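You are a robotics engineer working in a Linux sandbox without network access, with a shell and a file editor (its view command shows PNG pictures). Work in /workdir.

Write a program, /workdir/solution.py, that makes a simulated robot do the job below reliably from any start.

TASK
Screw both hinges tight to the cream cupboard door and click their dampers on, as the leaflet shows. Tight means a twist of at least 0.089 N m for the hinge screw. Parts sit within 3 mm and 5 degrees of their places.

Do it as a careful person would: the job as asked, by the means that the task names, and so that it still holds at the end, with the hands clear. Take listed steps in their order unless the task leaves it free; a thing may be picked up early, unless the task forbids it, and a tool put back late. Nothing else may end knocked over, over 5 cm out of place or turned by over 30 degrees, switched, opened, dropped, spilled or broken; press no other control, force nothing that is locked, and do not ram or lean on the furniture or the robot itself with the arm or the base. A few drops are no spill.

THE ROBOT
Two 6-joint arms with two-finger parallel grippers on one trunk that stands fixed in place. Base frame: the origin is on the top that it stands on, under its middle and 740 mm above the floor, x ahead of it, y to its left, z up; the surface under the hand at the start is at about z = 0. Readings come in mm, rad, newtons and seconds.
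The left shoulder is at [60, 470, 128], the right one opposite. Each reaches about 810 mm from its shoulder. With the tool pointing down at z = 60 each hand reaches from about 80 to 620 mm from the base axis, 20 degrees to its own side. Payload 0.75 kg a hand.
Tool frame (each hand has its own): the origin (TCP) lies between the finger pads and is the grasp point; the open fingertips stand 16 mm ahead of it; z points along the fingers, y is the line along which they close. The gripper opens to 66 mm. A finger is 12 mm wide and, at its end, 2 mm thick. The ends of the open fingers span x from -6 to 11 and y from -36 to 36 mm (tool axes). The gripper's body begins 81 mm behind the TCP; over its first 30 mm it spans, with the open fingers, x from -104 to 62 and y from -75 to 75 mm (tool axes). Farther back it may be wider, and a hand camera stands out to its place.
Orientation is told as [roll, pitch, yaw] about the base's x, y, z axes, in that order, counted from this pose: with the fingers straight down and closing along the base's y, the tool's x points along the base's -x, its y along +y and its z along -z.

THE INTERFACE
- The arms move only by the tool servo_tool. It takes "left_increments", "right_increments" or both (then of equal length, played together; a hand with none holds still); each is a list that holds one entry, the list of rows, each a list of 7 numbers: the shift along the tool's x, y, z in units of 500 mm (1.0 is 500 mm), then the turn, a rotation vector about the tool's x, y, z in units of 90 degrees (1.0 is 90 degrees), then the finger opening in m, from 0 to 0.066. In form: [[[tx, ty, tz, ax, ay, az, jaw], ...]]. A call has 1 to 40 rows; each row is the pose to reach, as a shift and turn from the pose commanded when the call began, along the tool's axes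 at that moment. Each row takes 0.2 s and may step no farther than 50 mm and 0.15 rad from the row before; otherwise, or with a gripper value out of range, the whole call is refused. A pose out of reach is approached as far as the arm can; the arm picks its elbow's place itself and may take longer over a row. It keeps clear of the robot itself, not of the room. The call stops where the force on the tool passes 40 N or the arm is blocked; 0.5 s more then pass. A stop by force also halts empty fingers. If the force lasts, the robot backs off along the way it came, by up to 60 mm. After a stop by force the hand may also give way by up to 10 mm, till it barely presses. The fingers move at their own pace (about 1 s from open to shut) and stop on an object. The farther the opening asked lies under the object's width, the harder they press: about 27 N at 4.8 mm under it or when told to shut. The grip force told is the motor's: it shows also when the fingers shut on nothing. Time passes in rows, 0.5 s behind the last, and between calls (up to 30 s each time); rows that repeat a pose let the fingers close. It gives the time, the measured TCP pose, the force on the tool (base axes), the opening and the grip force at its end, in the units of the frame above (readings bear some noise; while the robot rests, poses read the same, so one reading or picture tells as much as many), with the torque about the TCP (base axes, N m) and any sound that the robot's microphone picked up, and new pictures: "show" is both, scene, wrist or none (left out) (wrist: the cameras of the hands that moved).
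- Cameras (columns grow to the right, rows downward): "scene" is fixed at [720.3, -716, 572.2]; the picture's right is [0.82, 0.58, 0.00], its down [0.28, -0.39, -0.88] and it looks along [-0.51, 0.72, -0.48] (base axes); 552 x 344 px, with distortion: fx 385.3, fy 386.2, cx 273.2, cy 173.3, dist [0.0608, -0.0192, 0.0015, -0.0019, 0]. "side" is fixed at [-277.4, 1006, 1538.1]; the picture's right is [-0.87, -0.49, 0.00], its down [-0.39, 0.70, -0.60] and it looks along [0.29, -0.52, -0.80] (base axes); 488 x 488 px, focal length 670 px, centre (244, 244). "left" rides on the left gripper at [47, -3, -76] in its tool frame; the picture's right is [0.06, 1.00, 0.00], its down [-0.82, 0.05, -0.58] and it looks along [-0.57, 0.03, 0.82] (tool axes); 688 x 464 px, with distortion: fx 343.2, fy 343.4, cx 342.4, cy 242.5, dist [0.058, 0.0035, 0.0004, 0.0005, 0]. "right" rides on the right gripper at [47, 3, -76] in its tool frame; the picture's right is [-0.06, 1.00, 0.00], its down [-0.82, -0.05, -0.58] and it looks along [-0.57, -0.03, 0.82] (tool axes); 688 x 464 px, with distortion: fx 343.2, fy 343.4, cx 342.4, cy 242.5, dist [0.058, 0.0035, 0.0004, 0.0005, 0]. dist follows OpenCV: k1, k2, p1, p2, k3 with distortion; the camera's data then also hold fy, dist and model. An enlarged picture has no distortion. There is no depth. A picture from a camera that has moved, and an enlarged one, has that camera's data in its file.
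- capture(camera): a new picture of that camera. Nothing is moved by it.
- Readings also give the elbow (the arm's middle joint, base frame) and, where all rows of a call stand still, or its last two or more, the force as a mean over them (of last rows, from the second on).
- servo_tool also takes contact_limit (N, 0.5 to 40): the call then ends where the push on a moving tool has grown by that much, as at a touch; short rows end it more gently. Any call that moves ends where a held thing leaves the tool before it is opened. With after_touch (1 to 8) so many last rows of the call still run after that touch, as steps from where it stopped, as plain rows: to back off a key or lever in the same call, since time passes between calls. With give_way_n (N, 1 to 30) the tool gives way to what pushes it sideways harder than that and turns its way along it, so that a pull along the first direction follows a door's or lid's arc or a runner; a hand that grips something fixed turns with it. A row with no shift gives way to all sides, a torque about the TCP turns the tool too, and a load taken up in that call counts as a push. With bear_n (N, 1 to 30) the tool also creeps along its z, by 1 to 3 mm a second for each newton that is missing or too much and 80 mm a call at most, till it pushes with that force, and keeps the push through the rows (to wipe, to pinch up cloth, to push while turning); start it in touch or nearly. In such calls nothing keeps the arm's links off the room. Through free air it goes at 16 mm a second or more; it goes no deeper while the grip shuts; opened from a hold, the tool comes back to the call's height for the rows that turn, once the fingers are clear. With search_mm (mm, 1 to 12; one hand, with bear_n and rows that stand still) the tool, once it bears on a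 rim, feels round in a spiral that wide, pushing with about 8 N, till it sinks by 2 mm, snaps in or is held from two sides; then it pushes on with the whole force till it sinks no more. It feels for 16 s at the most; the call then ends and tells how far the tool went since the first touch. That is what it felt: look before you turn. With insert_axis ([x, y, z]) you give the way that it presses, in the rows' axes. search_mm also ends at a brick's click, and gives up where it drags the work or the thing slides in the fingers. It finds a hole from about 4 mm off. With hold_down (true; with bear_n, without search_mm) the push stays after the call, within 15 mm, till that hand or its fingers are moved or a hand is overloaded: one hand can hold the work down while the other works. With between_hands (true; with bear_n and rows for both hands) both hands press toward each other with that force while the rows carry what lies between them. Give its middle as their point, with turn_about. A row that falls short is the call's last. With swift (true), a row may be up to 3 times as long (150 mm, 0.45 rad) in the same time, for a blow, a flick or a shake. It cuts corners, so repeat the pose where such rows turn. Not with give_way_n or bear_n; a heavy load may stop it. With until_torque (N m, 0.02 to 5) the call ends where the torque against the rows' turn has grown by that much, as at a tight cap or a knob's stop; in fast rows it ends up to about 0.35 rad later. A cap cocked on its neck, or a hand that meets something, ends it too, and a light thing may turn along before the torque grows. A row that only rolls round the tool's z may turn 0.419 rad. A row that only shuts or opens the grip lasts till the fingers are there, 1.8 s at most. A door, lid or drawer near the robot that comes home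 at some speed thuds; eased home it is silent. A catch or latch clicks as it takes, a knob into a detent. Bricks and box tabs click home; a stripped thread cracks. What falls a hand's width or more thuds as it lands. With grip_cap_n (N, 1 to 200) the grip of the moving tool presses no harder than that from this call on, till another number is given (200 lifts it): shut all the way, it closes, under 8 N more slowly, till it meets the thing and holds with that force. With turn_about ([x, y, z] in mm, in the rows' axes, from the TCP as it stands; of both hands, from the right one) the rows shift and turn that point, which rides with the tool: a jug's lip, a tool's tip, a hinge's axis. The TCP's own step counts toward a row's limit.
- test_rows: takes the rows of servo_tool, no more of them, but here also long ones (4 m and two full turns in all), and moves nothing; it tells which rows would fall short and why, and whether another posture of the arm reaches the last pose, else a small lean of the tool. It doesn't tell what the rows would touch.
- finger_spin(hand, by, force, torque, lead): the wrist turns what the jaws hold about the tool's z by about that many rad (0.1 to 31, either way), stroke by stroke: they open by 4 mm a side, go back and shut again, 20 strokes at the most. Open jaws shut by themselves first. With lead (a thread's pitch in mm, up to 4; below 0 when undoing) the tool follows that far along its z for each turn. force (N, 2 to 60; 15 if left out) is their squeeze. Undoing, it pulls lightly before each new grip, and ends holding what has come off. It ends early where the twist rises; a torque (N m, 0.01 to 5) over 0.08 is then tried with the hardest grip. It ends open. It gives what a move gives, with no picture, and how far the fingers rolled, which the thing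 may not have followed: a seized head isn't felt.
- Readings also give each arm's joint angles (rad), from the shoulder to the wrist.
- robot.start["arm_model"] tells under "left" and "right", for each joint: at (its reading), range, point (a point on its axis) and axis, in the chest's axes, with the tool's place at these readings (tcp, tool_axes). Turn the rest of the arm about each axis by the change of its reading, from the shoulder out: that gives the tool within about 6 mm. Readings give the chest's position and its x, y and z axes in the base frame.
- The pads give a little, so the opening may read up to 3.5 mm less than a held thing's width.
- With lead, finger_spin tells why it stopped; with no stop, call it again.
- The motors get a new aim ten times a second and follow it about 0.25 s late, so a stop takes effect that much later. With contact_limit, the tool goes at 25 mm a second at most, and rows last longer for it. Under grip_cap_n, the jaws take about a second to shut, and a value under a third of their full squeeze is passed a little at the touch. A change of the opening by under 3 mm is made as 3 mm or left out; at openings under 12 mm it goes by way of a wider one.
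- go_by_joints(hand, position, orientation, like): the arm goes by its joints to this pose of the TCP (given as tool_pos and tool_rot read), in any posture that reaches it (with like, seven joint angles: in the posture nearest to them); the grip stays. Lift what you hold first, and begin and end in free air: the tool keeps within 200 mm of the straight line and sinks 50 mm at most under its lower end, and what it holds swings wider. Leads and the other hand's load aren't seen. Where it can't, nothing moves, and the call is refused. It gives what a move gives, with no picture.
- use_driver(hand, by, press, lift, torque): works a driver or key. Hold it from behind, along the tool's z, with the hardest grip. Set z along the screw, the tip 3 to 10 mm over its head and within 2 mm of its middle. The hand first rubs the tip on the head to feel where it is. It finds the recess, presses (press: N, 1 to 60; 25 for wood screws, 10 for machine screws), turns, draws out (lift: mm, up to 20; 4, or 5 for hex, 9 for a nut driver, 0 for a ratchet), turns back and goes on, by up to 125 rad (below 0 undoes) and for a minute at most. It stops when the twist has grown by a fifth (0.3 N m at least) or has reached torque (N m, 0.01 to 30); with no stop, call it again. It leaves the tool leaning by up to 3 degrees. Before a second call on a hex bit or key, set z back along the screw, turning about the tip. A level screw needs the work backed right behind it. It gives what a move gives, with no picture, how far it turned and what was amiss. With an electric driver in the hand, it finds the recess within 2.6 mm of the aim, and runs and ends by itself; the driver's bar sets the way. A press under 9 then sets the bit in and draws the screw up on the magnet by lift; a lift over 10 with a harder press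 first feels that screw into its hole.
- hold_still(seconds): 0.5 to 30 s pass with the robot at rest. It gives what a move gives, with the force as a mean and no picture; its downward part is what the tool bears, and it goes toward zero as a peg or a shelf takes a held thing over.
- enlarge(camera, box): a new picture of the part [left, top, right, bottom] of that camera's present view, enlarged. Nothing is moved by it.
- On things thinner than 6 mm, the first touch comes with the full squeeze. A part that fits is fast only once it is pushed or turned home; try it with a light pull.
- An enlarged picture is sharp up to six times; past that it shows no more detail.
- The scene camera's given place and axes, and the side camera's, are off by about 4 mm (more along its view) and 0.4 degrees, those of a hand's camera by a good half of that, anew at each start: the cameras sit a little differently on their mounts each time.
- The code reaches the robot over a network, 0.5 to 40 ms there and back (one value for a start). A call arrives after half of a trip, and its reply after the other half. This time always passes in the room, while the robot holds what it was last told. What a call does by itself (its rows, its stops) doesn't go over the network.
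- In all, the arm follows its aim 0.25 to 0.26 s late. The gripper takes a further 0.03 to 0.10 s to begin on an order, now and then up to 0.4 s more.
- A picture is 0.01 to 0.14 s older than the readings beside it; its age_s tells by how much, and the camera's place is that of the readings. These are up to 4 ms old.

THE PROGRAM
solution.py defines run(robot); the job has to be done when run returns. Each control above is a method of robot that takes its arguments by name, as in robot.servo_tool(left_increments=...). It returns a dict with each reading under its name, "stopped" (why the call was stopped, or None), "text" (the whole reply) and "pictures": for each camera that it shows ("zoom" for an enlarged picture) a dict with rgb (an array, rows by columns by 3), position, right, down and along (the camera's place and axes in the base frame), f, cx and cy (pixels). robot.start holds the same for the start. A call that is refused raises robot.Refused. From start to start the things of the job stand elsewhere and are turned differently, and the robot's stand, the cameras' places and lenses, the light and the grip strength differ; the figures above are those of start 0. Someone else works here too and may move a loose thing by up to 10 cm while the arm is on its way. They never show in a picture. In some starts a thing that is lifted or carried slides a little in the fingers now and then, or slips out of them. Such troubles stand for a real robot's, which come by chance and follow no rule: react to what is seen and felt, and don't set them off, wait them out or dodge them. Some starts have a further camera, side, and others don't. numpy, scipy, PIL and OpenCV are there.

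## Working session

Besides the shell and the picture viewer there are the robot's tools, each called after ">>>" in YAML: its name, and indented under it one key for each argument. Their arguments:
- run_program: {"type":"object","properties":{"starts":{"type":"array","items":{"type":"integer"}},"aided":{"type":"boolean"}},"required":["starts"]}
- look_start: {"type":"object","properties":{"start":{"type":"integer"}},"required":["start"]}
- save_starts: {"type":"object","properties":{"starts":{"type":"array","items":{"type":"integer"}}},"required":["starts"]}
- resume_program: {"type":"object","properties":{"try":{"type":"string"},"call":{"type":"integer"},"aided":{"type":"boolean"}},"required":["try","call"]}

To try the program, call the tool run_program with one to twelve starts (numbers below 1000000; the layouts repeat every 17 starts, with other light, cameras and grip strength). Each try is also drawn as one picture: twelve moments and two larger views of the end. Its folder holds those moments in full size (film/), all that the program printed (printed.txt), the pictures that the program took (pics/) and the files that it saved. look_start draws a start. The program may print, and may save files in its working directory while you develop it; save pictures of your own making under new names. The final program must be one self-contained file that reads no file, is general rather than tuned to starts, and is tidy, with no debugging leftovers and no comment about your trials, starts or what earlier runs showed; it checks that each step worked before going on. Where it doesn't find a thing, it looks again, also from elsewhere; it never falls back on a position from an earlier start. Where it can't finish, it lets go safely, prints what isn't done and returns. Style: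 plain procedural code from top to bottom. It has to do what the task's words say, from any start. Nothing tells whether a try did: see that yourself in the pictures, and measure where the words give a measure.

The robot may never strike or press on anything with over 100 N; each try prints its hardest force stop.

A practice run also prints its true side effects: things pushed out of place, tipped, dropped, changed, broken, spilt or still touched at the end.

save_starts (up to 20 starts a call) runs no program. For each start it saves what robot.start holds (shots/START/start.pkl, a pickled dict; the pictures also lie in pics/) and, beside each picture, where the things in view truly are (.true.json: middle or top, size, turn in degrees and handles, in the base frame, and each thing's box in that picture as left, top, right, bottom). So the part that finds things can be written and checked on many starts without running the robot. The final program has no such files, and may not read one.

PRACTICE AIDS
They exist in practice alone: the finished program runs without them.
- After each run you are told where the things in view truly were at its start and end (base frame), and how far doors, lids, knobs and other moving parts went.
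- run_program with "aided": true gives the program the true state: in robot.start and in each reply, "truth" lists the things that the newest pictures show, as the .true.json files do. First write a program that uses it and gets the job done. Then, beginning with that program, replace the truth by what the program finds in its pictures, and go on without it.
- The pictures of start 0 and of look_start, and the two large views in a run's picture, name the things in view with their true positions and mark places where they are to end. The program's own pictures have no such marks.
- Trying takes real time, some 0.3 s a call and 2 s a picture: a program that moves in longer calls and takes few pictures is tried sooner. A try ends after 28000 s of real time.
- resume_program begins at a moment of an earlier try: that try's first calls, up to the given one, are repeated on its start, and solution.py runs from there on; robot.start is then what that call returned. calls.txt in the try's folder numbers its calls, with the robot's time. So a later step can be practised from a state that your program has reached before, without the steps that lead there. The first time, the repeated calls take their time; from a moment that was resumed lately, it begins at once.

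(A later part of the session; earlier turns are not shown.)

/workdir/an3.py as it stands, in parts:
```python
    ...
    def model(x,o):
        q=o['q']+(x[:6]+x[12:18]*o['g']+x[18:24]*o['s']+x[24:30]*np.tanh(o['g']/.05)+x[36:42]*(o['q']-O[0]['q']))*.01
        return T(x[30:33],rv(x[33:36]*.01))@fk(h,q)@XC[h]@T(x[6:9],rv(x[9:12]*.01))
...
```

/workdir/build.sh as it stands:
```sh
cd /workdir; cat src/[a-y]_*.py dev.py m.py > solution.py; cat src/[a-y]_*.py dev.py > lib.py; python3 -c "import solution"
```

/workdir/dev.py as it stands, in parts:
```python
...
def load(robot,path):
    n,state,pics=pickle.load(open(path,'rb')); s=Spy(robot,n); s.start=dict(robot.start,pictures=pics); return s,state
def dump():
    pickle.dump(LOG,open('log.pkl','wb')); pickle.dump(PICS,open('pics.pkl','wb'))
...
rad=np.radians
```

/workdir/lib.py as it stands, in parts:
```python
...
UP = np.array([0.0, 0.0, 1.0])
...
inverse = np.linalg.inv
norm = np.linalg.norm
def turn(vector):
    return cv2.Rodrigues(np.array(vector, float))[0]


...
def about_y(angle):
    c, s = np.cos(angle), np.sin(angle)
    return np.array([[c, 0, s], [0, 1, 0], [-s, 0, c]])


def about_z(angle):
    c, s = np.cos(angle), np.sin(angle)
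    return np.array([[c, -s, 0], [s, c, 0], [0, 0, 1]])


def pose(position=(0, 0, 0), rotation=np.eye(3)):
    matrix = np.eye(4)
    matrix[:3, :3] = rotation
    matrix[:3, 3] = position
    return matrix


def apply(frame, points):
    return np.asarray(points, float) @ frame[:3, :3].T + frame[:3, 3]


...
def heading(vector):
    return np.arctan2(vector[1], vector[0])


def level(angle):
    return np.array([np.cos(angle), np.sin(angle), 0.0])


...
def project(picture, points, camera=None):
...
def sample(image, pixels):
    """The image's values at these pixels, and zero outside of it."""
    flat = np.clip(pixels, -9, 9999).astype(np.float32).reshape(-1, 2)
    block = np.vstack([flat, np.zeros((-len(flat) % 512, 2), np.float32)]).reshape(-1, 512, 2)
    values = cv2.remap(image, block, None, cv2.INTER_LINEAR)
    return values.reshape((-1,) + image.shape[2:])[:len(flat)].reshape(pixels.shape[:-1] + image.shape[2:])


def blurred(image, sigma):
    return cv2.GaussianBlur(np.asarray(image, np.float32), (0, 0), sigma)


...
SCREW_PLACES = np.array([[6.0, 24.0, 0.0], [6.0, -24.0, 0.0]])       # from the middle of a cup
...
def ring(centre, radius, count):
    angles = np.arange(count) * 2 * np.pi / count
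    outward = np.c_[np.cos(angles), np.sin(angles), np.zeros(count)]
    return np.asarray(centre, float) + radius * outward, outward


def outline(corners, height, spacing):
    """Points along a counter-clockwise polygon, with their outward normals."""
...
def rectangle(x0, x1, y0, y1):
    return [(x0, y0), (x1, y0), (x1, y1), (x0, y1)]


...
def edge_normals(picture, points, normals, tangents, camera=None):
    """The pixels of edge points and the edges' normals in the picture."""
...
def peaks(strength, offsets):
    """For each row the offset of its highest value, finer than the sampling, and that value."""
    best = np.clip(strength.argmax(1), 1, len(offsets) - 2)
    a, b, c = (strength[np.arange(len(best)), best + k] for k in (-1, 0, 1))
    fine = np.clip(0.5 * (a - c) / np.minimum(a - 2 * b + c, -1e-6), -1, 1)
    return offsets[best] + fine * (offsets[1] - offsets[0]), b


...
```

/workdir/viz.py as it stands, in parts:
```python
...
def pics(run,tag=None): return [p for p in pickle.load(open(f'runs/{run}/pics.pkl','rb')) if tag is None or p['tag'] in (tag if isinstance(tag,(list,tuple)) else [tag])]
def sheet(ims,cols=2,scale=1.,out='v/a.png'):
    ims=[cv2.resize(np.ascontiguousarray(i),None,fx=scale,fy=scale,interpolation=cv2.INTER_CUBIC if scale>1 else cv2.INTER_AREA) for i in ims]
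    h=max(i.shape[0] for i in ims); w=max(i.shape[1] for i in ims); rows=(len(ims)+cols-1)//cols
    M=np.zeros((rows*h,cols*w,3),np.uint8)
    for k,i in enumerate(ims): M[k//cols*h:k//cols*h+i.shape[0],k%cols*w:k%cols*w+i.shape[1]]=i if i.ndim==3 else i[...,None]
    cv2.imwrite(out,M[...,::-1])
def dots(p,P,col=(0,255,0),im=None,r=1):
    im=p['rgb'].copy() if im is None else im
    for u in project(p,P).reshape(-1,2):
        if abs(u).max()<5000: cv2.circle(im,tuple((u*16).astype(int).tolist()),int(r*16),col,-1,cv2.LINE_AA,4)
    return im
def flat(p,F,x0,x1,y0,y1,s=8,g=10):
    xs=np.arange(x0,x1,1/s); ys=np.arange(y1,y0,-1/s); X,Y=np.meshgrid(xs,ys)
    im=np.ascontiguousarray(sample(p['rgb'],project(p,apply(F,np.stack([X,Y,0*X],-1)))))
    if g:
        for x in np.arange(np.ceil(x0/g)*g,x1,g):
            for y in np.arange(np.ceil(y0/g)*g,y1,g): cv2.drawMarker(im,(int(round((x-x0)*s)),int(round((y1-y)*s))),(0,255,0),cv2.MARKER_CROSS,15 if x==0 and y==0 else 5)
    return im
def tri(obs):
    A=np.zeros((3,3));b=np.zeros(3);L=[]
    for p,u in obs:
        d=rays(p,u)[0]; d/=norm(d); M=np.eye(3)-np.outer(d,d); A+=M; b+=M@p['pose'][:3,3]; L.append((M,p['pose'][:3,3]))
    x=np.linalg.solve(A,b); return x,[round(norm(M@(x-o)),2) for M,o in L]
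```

View /workdir/v/a.png

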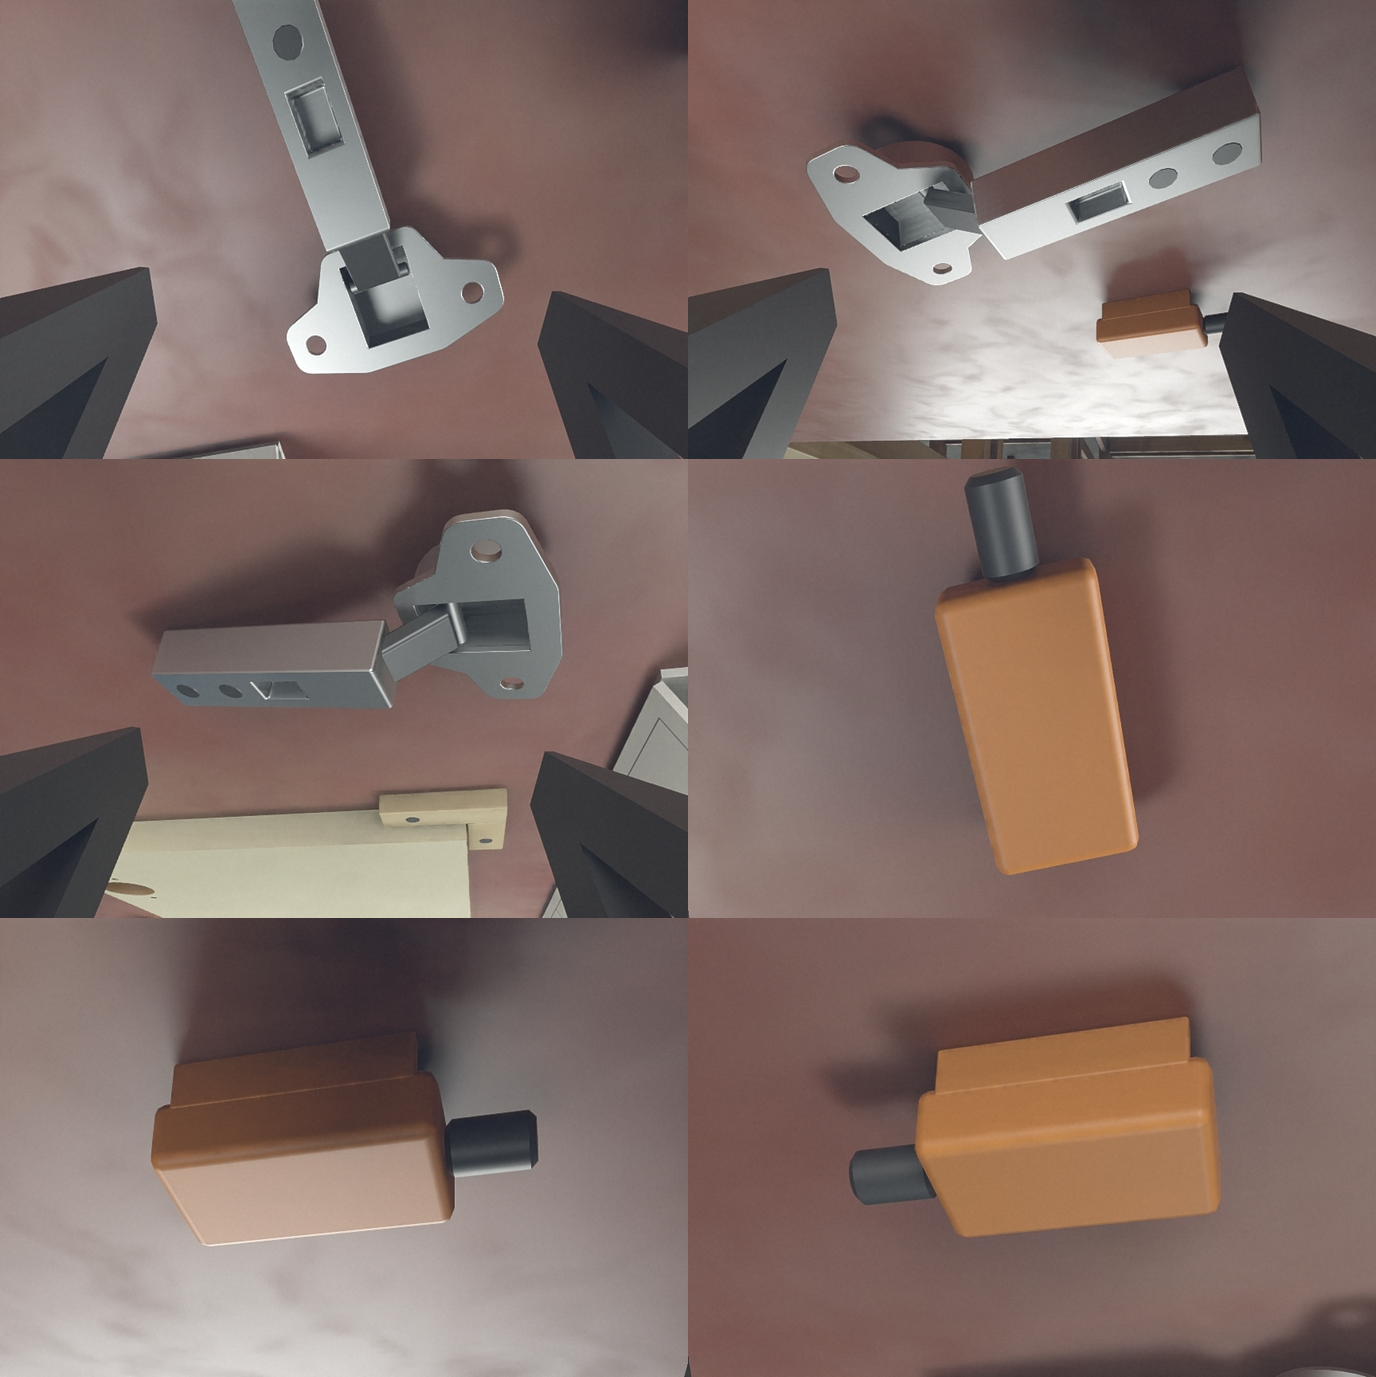

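View /workdir/v/b.png

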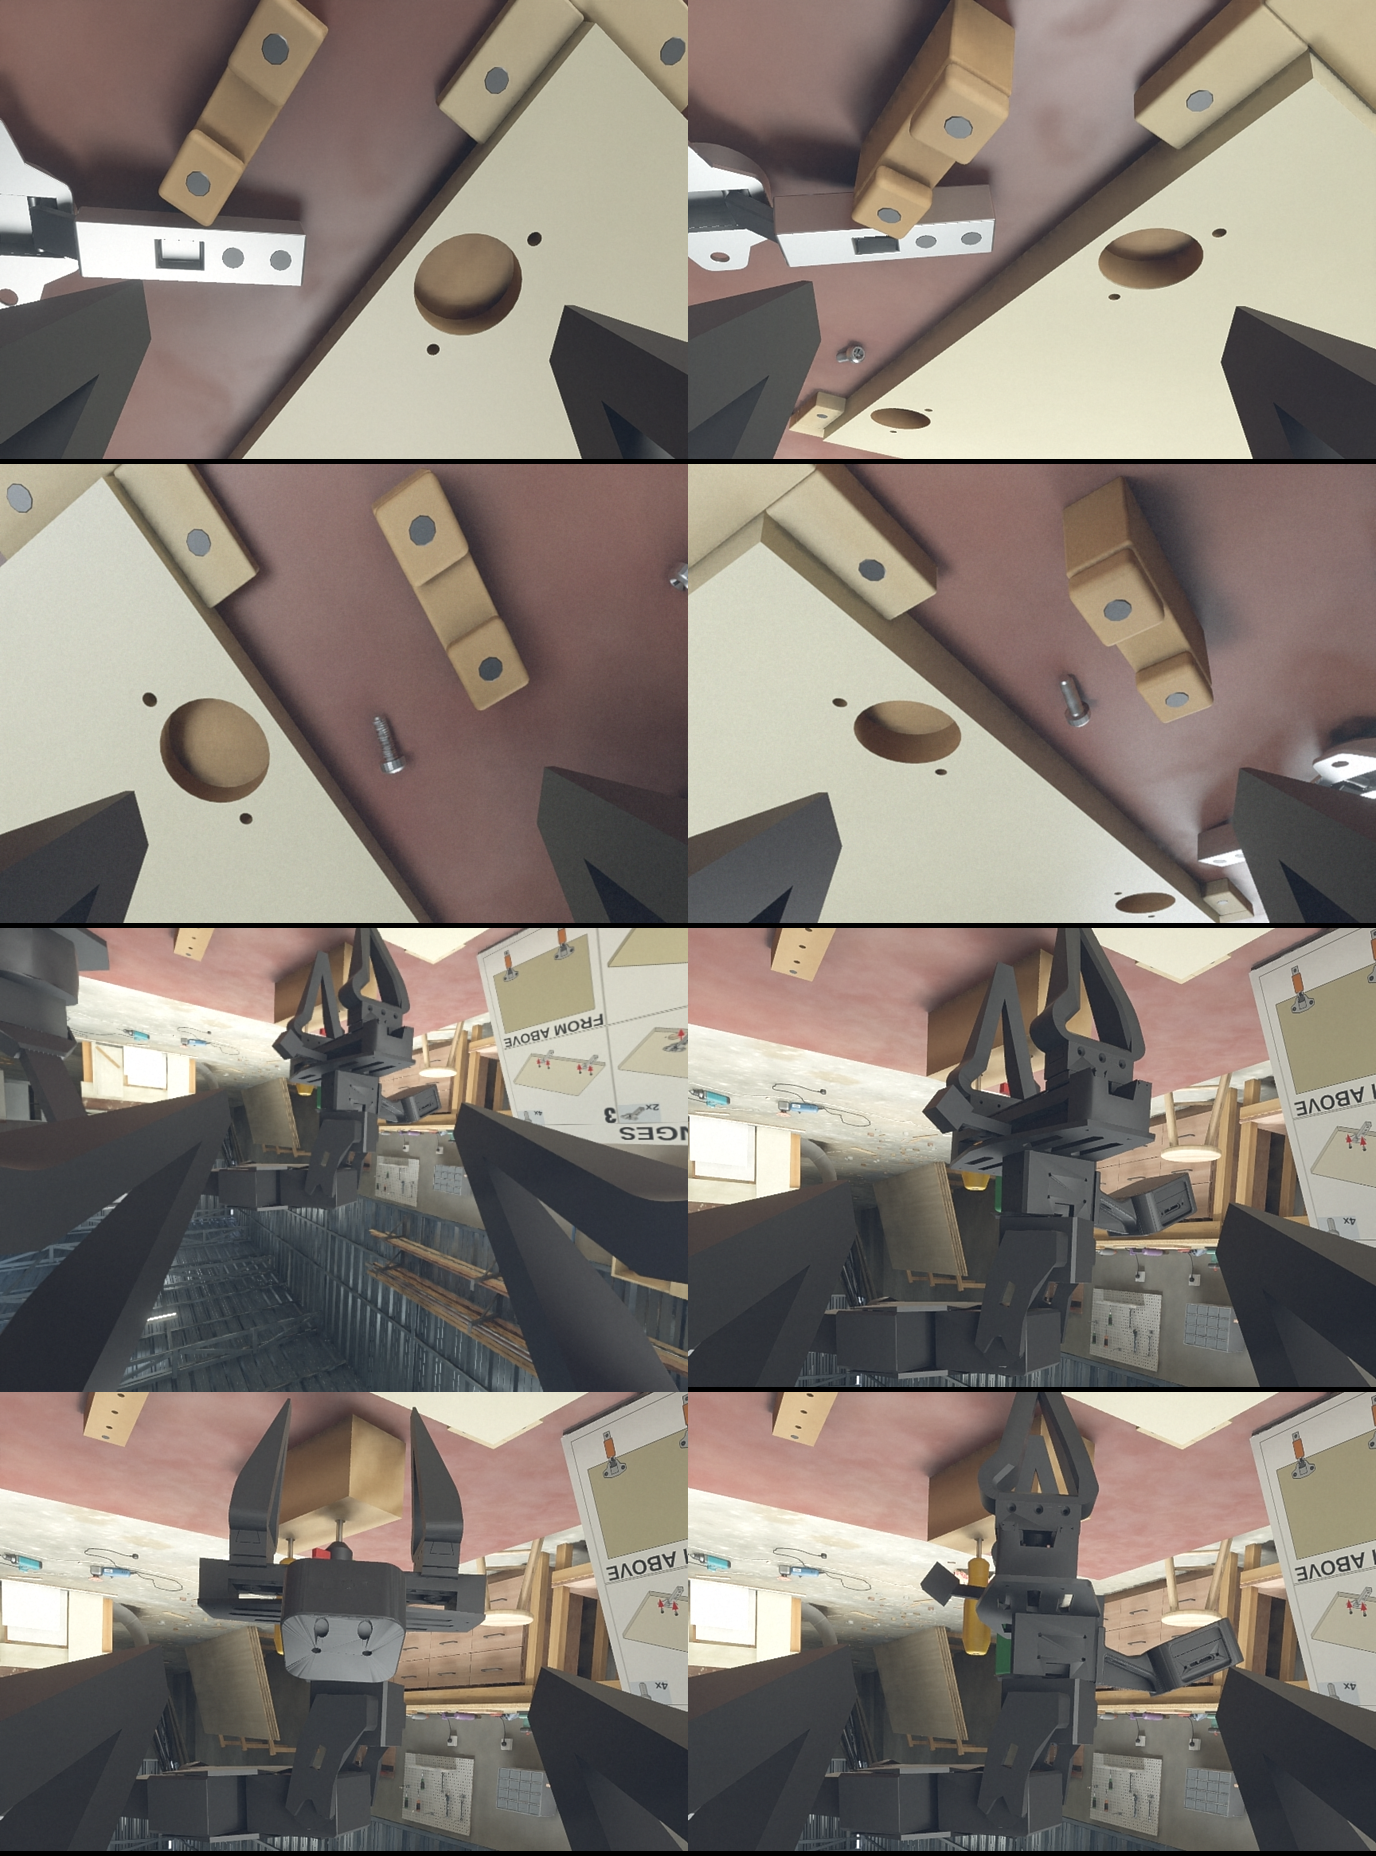

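```bash
cd /workdir; cat > t.py <<'E'
from viz import *
a,b,c=pics('015_start6','hinge')
A=tri([(a,(316,344)),(b,(158,174)),(c,(512,224))]);B=tri([(a,(472,292)),(b,(254,268)),(c,(486,91))]);print(A,B,norm(A[0]-B[0]))
C1=tri([(a,(328,250)),(b,(291,222)),(c,(392,248))]);C2=tri([(a,(389,230)),(b,(315,259)),(c,(376,210))])
F1=tri([(b,(572,113)),(c,(175,247))]);F2=tri([(b,(572,162)),(c,(153,216))])
D1=tri([(a,(288,42)),(b,(475,178)),(c,(231,232))]);D2=tri([(b,(539,153)),(c,(187,232))])
x=(C1[0]+C2[0]-F1[0]-F2[0]); x/=norm(x); y=B[0]-A[0]; y-=x*(x@y); y/=norm(y); z=np.cross(x,y)
if z[2]<0: y,z=-y,-z
H=pose((A[0]+B[0])/2-6*x,np.array([x,y,z]).T); print(H,np.degrees(np.arcsin(x[2])))
for n,P in dict(A=A,B=B,C1=C1,C2=C2,F1=F1,F2=F2,D1=D1,D2=D2,low1=tri([(b,(551,67))]*1+[(b,(551,67.1))])).items(): print(n,apply(inverse(H),P[0]),P[1])
top=apply(inverse(H),C1[0])[2]
side=lambda s:H@pose([0,s*8,0],np.array([[1,0,0],[0,0,-1],[0,1,0.]]))
sheet([flat(a,H,-30,26,-36,36,10),flat(b,H@pose([0,0,top]),-92,-10,-14,14,10),flat(b,side(-1),-92,26,-18,20,7),flat(c,side(1),-92,26,-18,20,7)],2)
pickle.dump(H,open('H.pkl','wb'))
a,b,c=pics('015_start6','damper')
for p in(a,b,c): print(p['pose'][:3,3])
print(tri([(a,(1001-688,484-459)),(b,(533,1140-918)),(c,(856-688,1177-918))]))
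E
python3 t.py
```

```text
(array([137.14, 298.29,  17.53]), [np.float64(0.4), np.float64(0.23), np.float64(0.22)]) (array([129.69, 345.59,  17.49]), [np.float64(0.22), np.float64(0.14), np.float64(0.1)]) 47.884957654047135
[[  0.97  -0.16  -0.19 127.59]
 [  0.15   0.99  -0.03 321.02]
 [  0.19  -0.     0.98  16.37]
 [  0.     0.     0.     1.  ]] 10.98290295625934
A [  5.98 -23.94  -0.  ] [np.float64(0.4), np.float64(0.23), np.float64(0.22)]
B [ 6.02 23.94 -0.  ] [np.float64(0.22), np.float64(0.14), np.float64(0.1)]
C1 [-20.93  -8.36  15.96] [np.float64(0.57), np.float64(0.44), np.float64(0.66)]
C2 [-20.06   8.16  16.08] [np.float64(0.4), np.float64(0.19), np.float64(0.54)]
F1 [-89.74  -7.59  16.28] [np.float64(1.42), np.float64(1.42)]
F2 [-88.13   7.4   15.77] [np.float64(0.15), np.float64(0.15)]
D1 [-66.01  -0.02  16.31] [np.float64(0.27), np.float64(0.13), np.float64(0.24)]
D2 [-81.16  -0.2   16.18] [np.float64(0.18), np.float64(0.18)]
low1 [ -65.59 -122.57  112.11] [np.float64(0.0), np.float64(0.0)]
[ 18.12 416.15 171.77]
[ 56.16 284.09 111.54]
[ 65.03 551.11 112.36]
(array([ 33.13, 412.27,  11.88]), [np.float64(0.65), np.float64(0.51), np.float64(0.29)])
```

View /workdir/v/a.png

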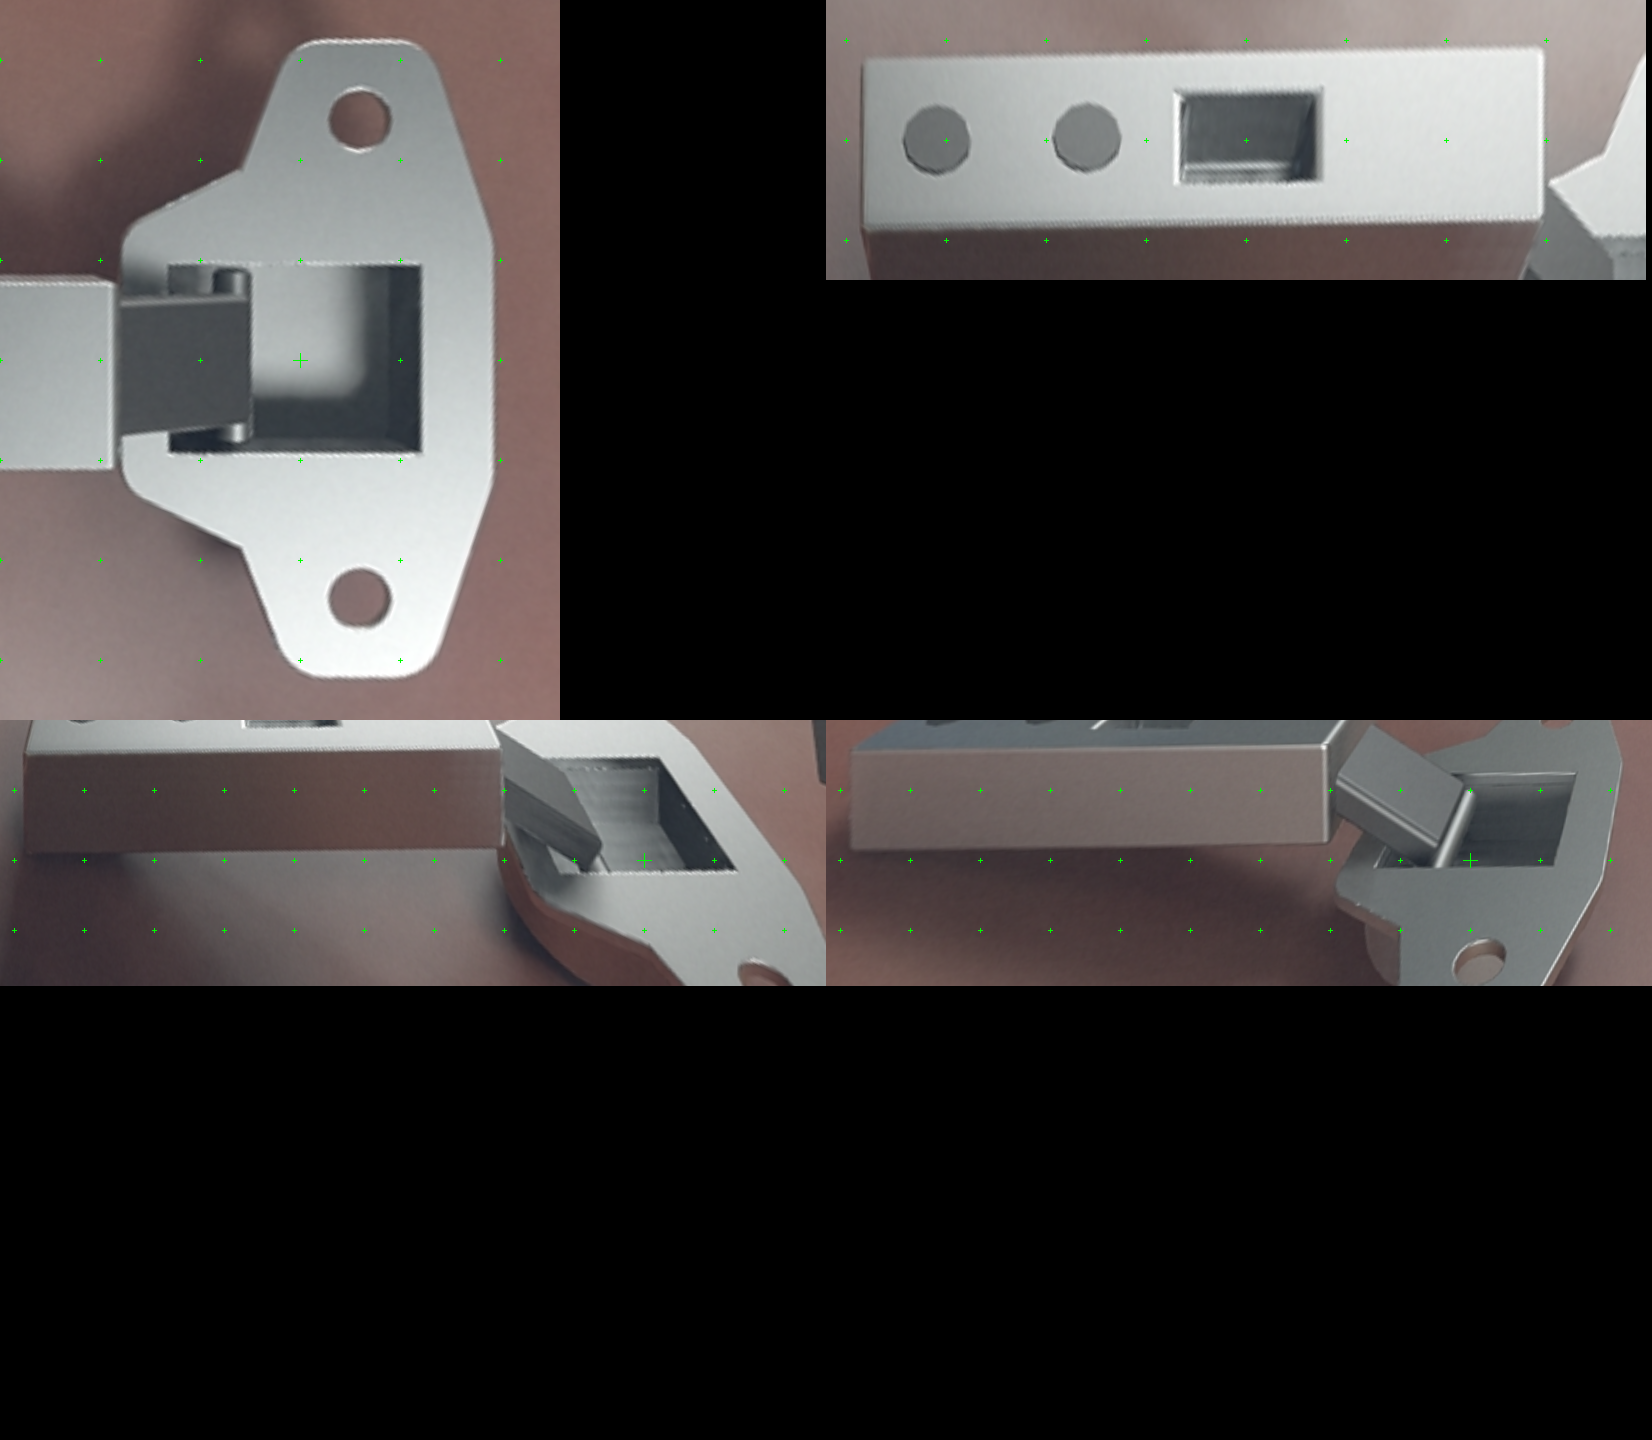

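```bash
cd /workdir; cat > t.py <<'E'
from viz import *
a,b,c=pics('015_start6','damper')
tip=np.array([33.13,412.27,11.88]); 
x=level(rad(102+90)); c0=np.array([60,417,0.])
F=pose(c0,about_z(rad(192)))
side=lambda s,y:F@pose([0,s*y,0],np.array([[1,0,0],[0,0,-1],[0,1,0.]]))
r=pics('015_start6','rest')
for i,j,u,v in((0,1,(275,48),(958-688,126)),(0,1,(198,183),(889-688,215)),(0,1,(496,80),(1199-688,100)),(2,3,(421,530-464),(1117-688,609-464)),(2,3,(490,668-464),(1177-688,699-464)),(2,3,(198,542-464),(871-688,570-464))): print(tri([(r[i],u),(r[j],v)]))
s=pics('015_start6','screw'); S_=pose([-215,-164,3],about_z(rad(-92+90)))
sheet([flat(a,F@pose([0,0,17]),-34,34,-18,18,10),flat(b,side(1,11.5),-34,34,-8,28,10),flat(c,side(-1,11.5),-34,34,-8,28,10),flat(s[0],S_,-17,17,-9,9,20,5),
 flat(r[2],pose([0,0,30]),-200,-64,-136,-64,5),flat(r[2],pose([0,0,10]),-170,-34,-200,-128,5)],2)
g=pics('015_start6','grip')
sheet([flat(g[3],g[3]['other']@pose([0,0,0],np.array([[1,0,0],[0,0,-1],[0,1,0.]])),-120,80,-200,20,3,20),flat(g[2],g[2]['other']@pose([0,0,0],np.array([[0,0,1],[1,0,0],[0,1,0.]])),-100,100,-200,20,3,20)],2,out='v/b.png')
E
python3 t.py
```

```text
(array([-185.96,  119.83,   28.23]), [np.float64(0.07), np.float64(0.07)])
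(array([-185.85,   79.79,   28.43]), [np.float64(0.09), np.float64(0.09)])
(array([-132.54,  148.24,    9.44]), [np.float64(0.1), np.float64(0.1)])
(array([-186.12, -119.81,   28.7 ]), [np.float64(0.03), np.float64(0.03)])
(array([-186.27,  -79.92,   29.07]), [np.float64(0.01), np.float64(0.01)])
(array([-132.77, -148.41,   10.14]), [np.float64(0.18), np.float64(0.18)])
```

View /workdir/v/a.png

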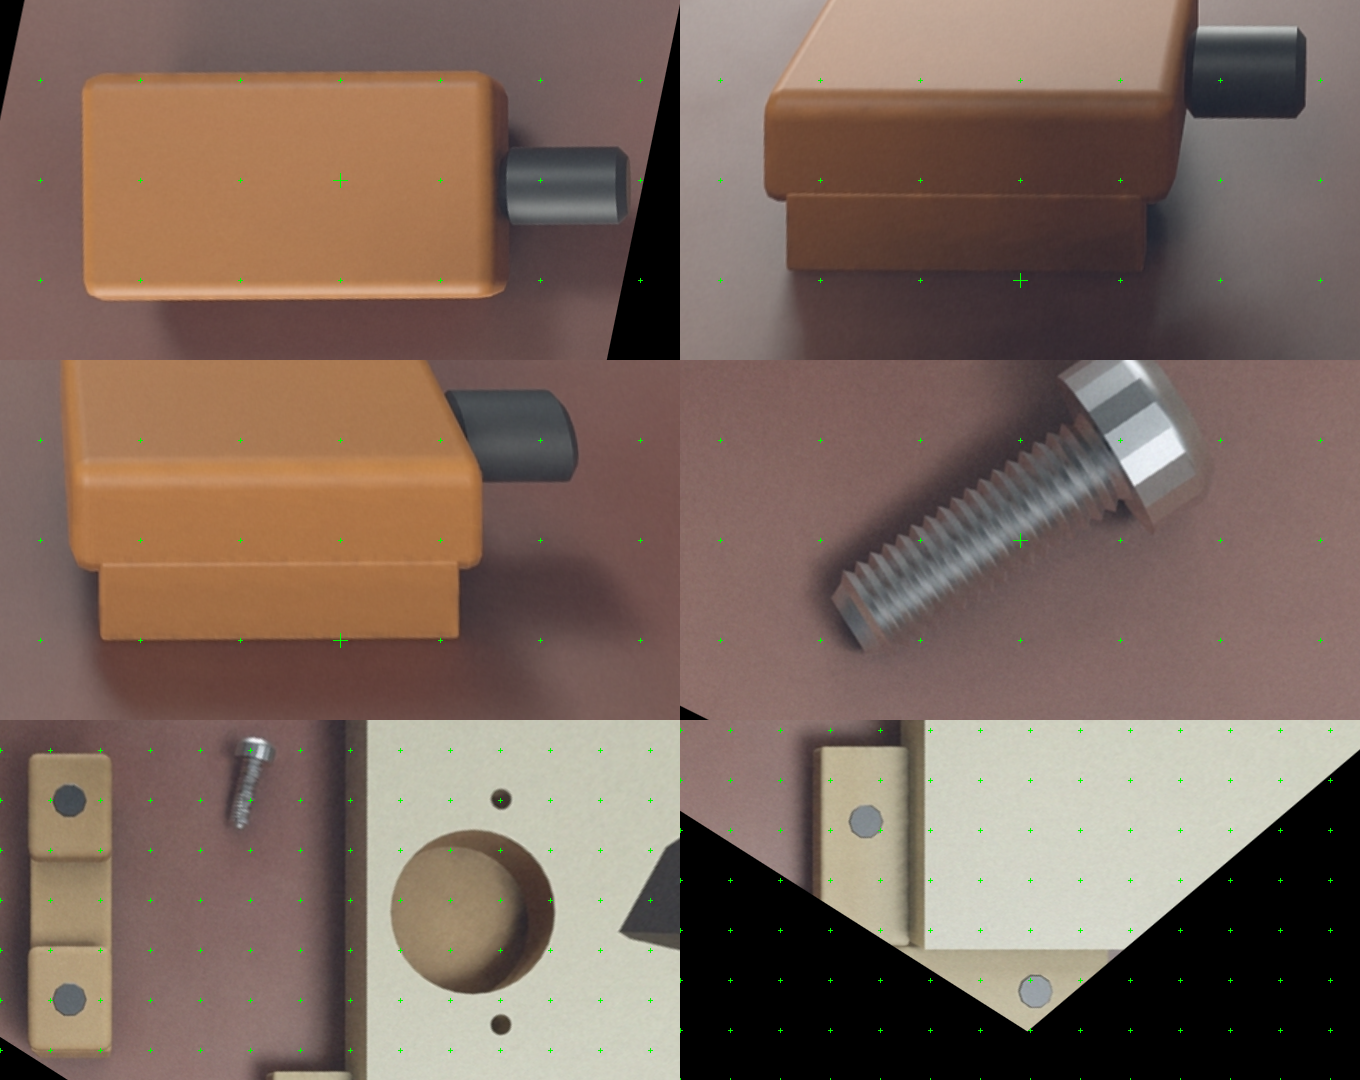

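View /workdir/v/b.png

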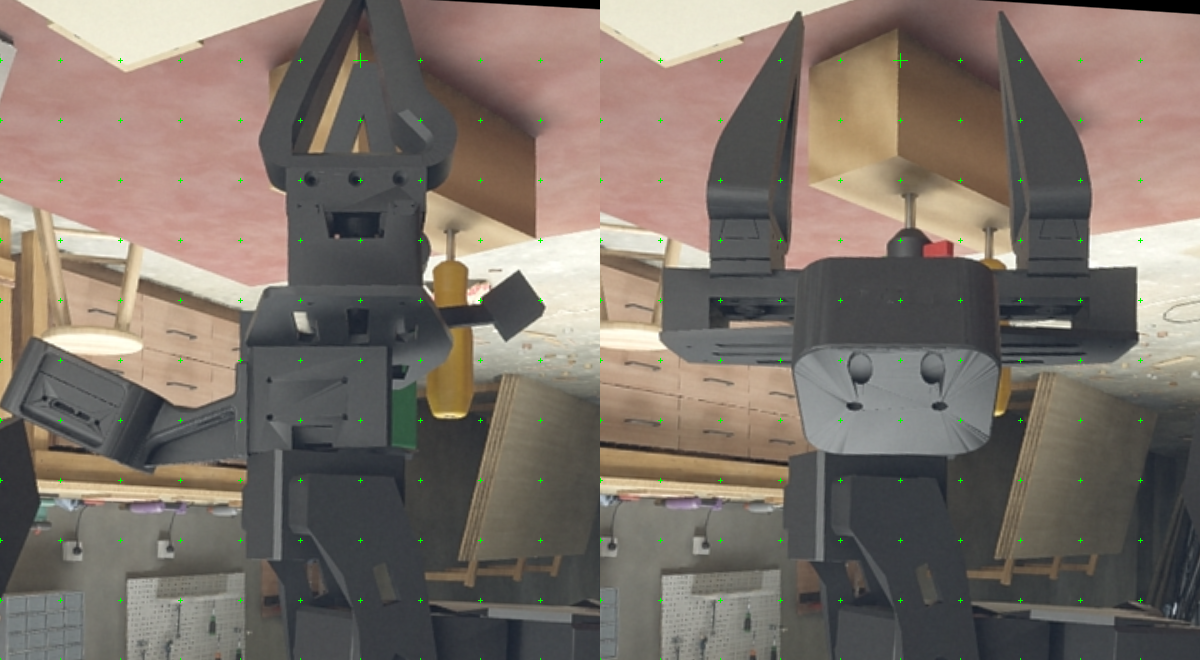

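```bash
cd /workdir; cat > src/d_parts.py <<'E'
# ---------------------------------------------------------------- the shapes of the parts

FLANGE = 2.0
HINGE_TILT = np.radians(12)
HINGE_ARM_TOP = 16.0
SOCKET = -49.7
DAMPER_TOP = 17.3
SCREW_LENGTH = 15.0
HEAD_HEIGHT = 4.0
SCREW_TILT = np.radians(9)


def edge_model(parts):
    points, normals = (np.vstack(column) for column in zip(*parts))
    return points, normals, np.cross(normals, UP)


def hinge_edges():
    """The edges of a hinge's upper faces. Its origin is on the flange over the cup; its arm runs along -x."""
    half = [(19.4, 11.7), (14, 28.5), (12.5, 31), (10, 32), (1.5, 32), (-1, 30.7), (-2.2, 28.3), (-5.8, 19),
            (-15.6, 14.2), (-17.3, 12.5)]
    flange = outline([(x, -y) for x, y in half[::-1]] + half, 0, 3.0)
    pocket = outline(rectangle(-13.2, 12.2, -9.5, 9.5), 0, 3.0)
    parts = [(points[points[:, 0] > limit], normals[points[:, 0] > limit])
             for (points, normals), limit in ((flange, -17), (pocket, -6))]
    parts += [outline(rectangle(-88.3, -20.3, -8.4, 8.4), HINGE_ARM_TOP, 3.0),
              outline(rectangle(SOCKET - 7.2, SOCKET + 7.2, -4.5, 4.5), HINGE_ARM_TOP, 3.0)]
    parts += [ring(place, 3.05, 14) for place in SCREW_PLACES]
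    parts += [ring([x, 0, HINGE_ARM_TOP], 3.4, 14) for x in (-66, -81)]
    return edge_model(parts)


def hinge_lying(position, yaw, tilted, floor=0.0):
    """A hinge that rests on its cup and on the end of its arm, or level on a bar."""
    height, tilt = (17.0, HINGE_TILT) if tilted else (14.0, 0.0)
    return pose([position[0], position[1], floor + height], about_z(yaw) @ about_y(-tilt))


# ---------------------------------------------------------------- fitting shapes to pictures


def contrast(picture, sigma):
    """The picture's colours on a scale where equal ratios are equal steps, with hue stressed."""
    red, green, blue = np.log(blurred(picture['rgb'], sigma) + 12).transpose(2, 0, 1)
    return np.dstack([green, 2.5 * (red - green), 1.5 * (green - blue)])


def fit_edges(pictures, model, frame, spread, reaches=(3.0, 1.5, 0.8, 0.5)):
    """Moves a frame till its model's edges lie on those in the pictures.

    spread tells how far the frame may be off along and about its own axes; reaches are in mm.
    Returns the frame and the share of the edges in view that were found.
    """
    images = [contrast(picture, 1.0) for picture in pictures]
    change, share = np.zeros(6), 0.0

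    def moved(values):
        return frame @ pose(values[:3] * spread[:3], turn(values[3:] * spread[3:]))

    for reach in reaches:
        placed, matches, in_view = moved(change), [], 0
        for picture, image in zip(pictures, images):
            local, normals, tangents = model(apply(inverse(placed), picture['pose'][:3, 3]))
            points = apply(placed, local)
            pixels, across = edge_normals(picture, points, normals @ placed[:3, :3].T, tangents @ placed[:3, :3].T)
            scale = picture['f'] / np.mean((points - picture['pose'][:3, 3]) @ picture['pose'][:3, 2])
            span = max(reach * scale, 2.0)
            offsets = np.linspace(-span, span, int(4 * span) + 1)
            line = pixels[:, None] + offsets[:, None] * across[:, None]
            step = norm(sample(image, line + 1.2 * across[:, None]) - sample(image, line - 1.2 * across[:, None]), axis=-1)
            offset, strength = peaks(np.minimum(step, 0.15 + 0.3 * step) * (1 - 0.5 * (offsets / span) ** 2), offsets)
            visible = sample(picture['free'], line[:, [0, -1]]).min(1) > 0.9
            good = visible & (strength > 0.04) & (abs(offset) < 0.9 * span)
            in_view += visible.sum()
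            matches.append((picture, local[good], (pixels + offset[:, None] * across)[good], across[good] / scale))
        if sum(len(match[1]) for match in matches) < 12:
            return frame, 0.0

        def errors(values):
            return np.concatenate([((project(picture, apply(moved(values), local)) - seen) * across).sum(1)
                                   for picture, local, seen, across in matches])

        def cost(values):
            miss = errors(values) / (reach / 4)
            return np.r_[np.sign(miss) * np.sqrt(np.log1p(miss ** 2)), values]

        change = least_squares(cost, change, max_nfev=10).x
        share = np.sum(abs(errors(change)) < 0.6 * reaches[-1]) / in_view
    return moved(change), share


HINGE_EDGES = hinge_edges()


def hinge_model(eye):
    """The edges of the hinge that its own arm does not hide from an eye in its frame."""
    points = HINGE_EDGES[0]
    seen = np.ones(len(points), bool)
    for height in (2.0, 9.0, HINGE_ARM_TOP):
        crossing = points + (eye - points) * (height / max(eye[2], 30.0))
        seen &= (points[:, 2] > 1) | (crossing[:, 0] > -17) | (abs(crossing[:, 1]) > 9.5)
    return [column[seen] for column in HINGE_EDGES]


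E
sh build.sh; cat > t.py <<'E'
from viz import *
P=pics('015_start6','hinge'); H=pickle.load(open('H.pkl','rb'))
sp=np.array([5,5,2,.03,.03,.1])
for sub in([0,1,2],[0],[1],[2]):
    t=time.time(); F,sh=fit_edges([P[i] for i in sub],hinge_model,hinge_lying(H[:3,3]+[1,-1,0],heading(H[:3,0])+.02,True),sp); print(sub,F[:3,3],np.degrees(Rotation.from_matrix(F[:3,:3]).as_euler('xyz')),round(sh,2),round(time.time()-t,2))
    if len(sub)==3: sheet([dots(p,apply(F,hinge_model(apply(inverse(F),p['pose'][:3,3]))[0])) for p in P],2); pickle.dump(F,open('H2.pkl','wb'))
E
python3 t.py
```

```text
[0, 1, 2] [127.56 321.02  16.52] [  0.14 -10.97   9.08] 0.97 0.07
[0] [127.42 321.21  16.48] [  0.06 -11.56   9.18] 0.98 0.03
[1] [127.65 320.79  16.55] [  0.19 -11.13   8.81] 0.99 0.03
[2] [127.6  321.64  17.21] [  0.5  -11.04   9.01] 0.97 0.03
```

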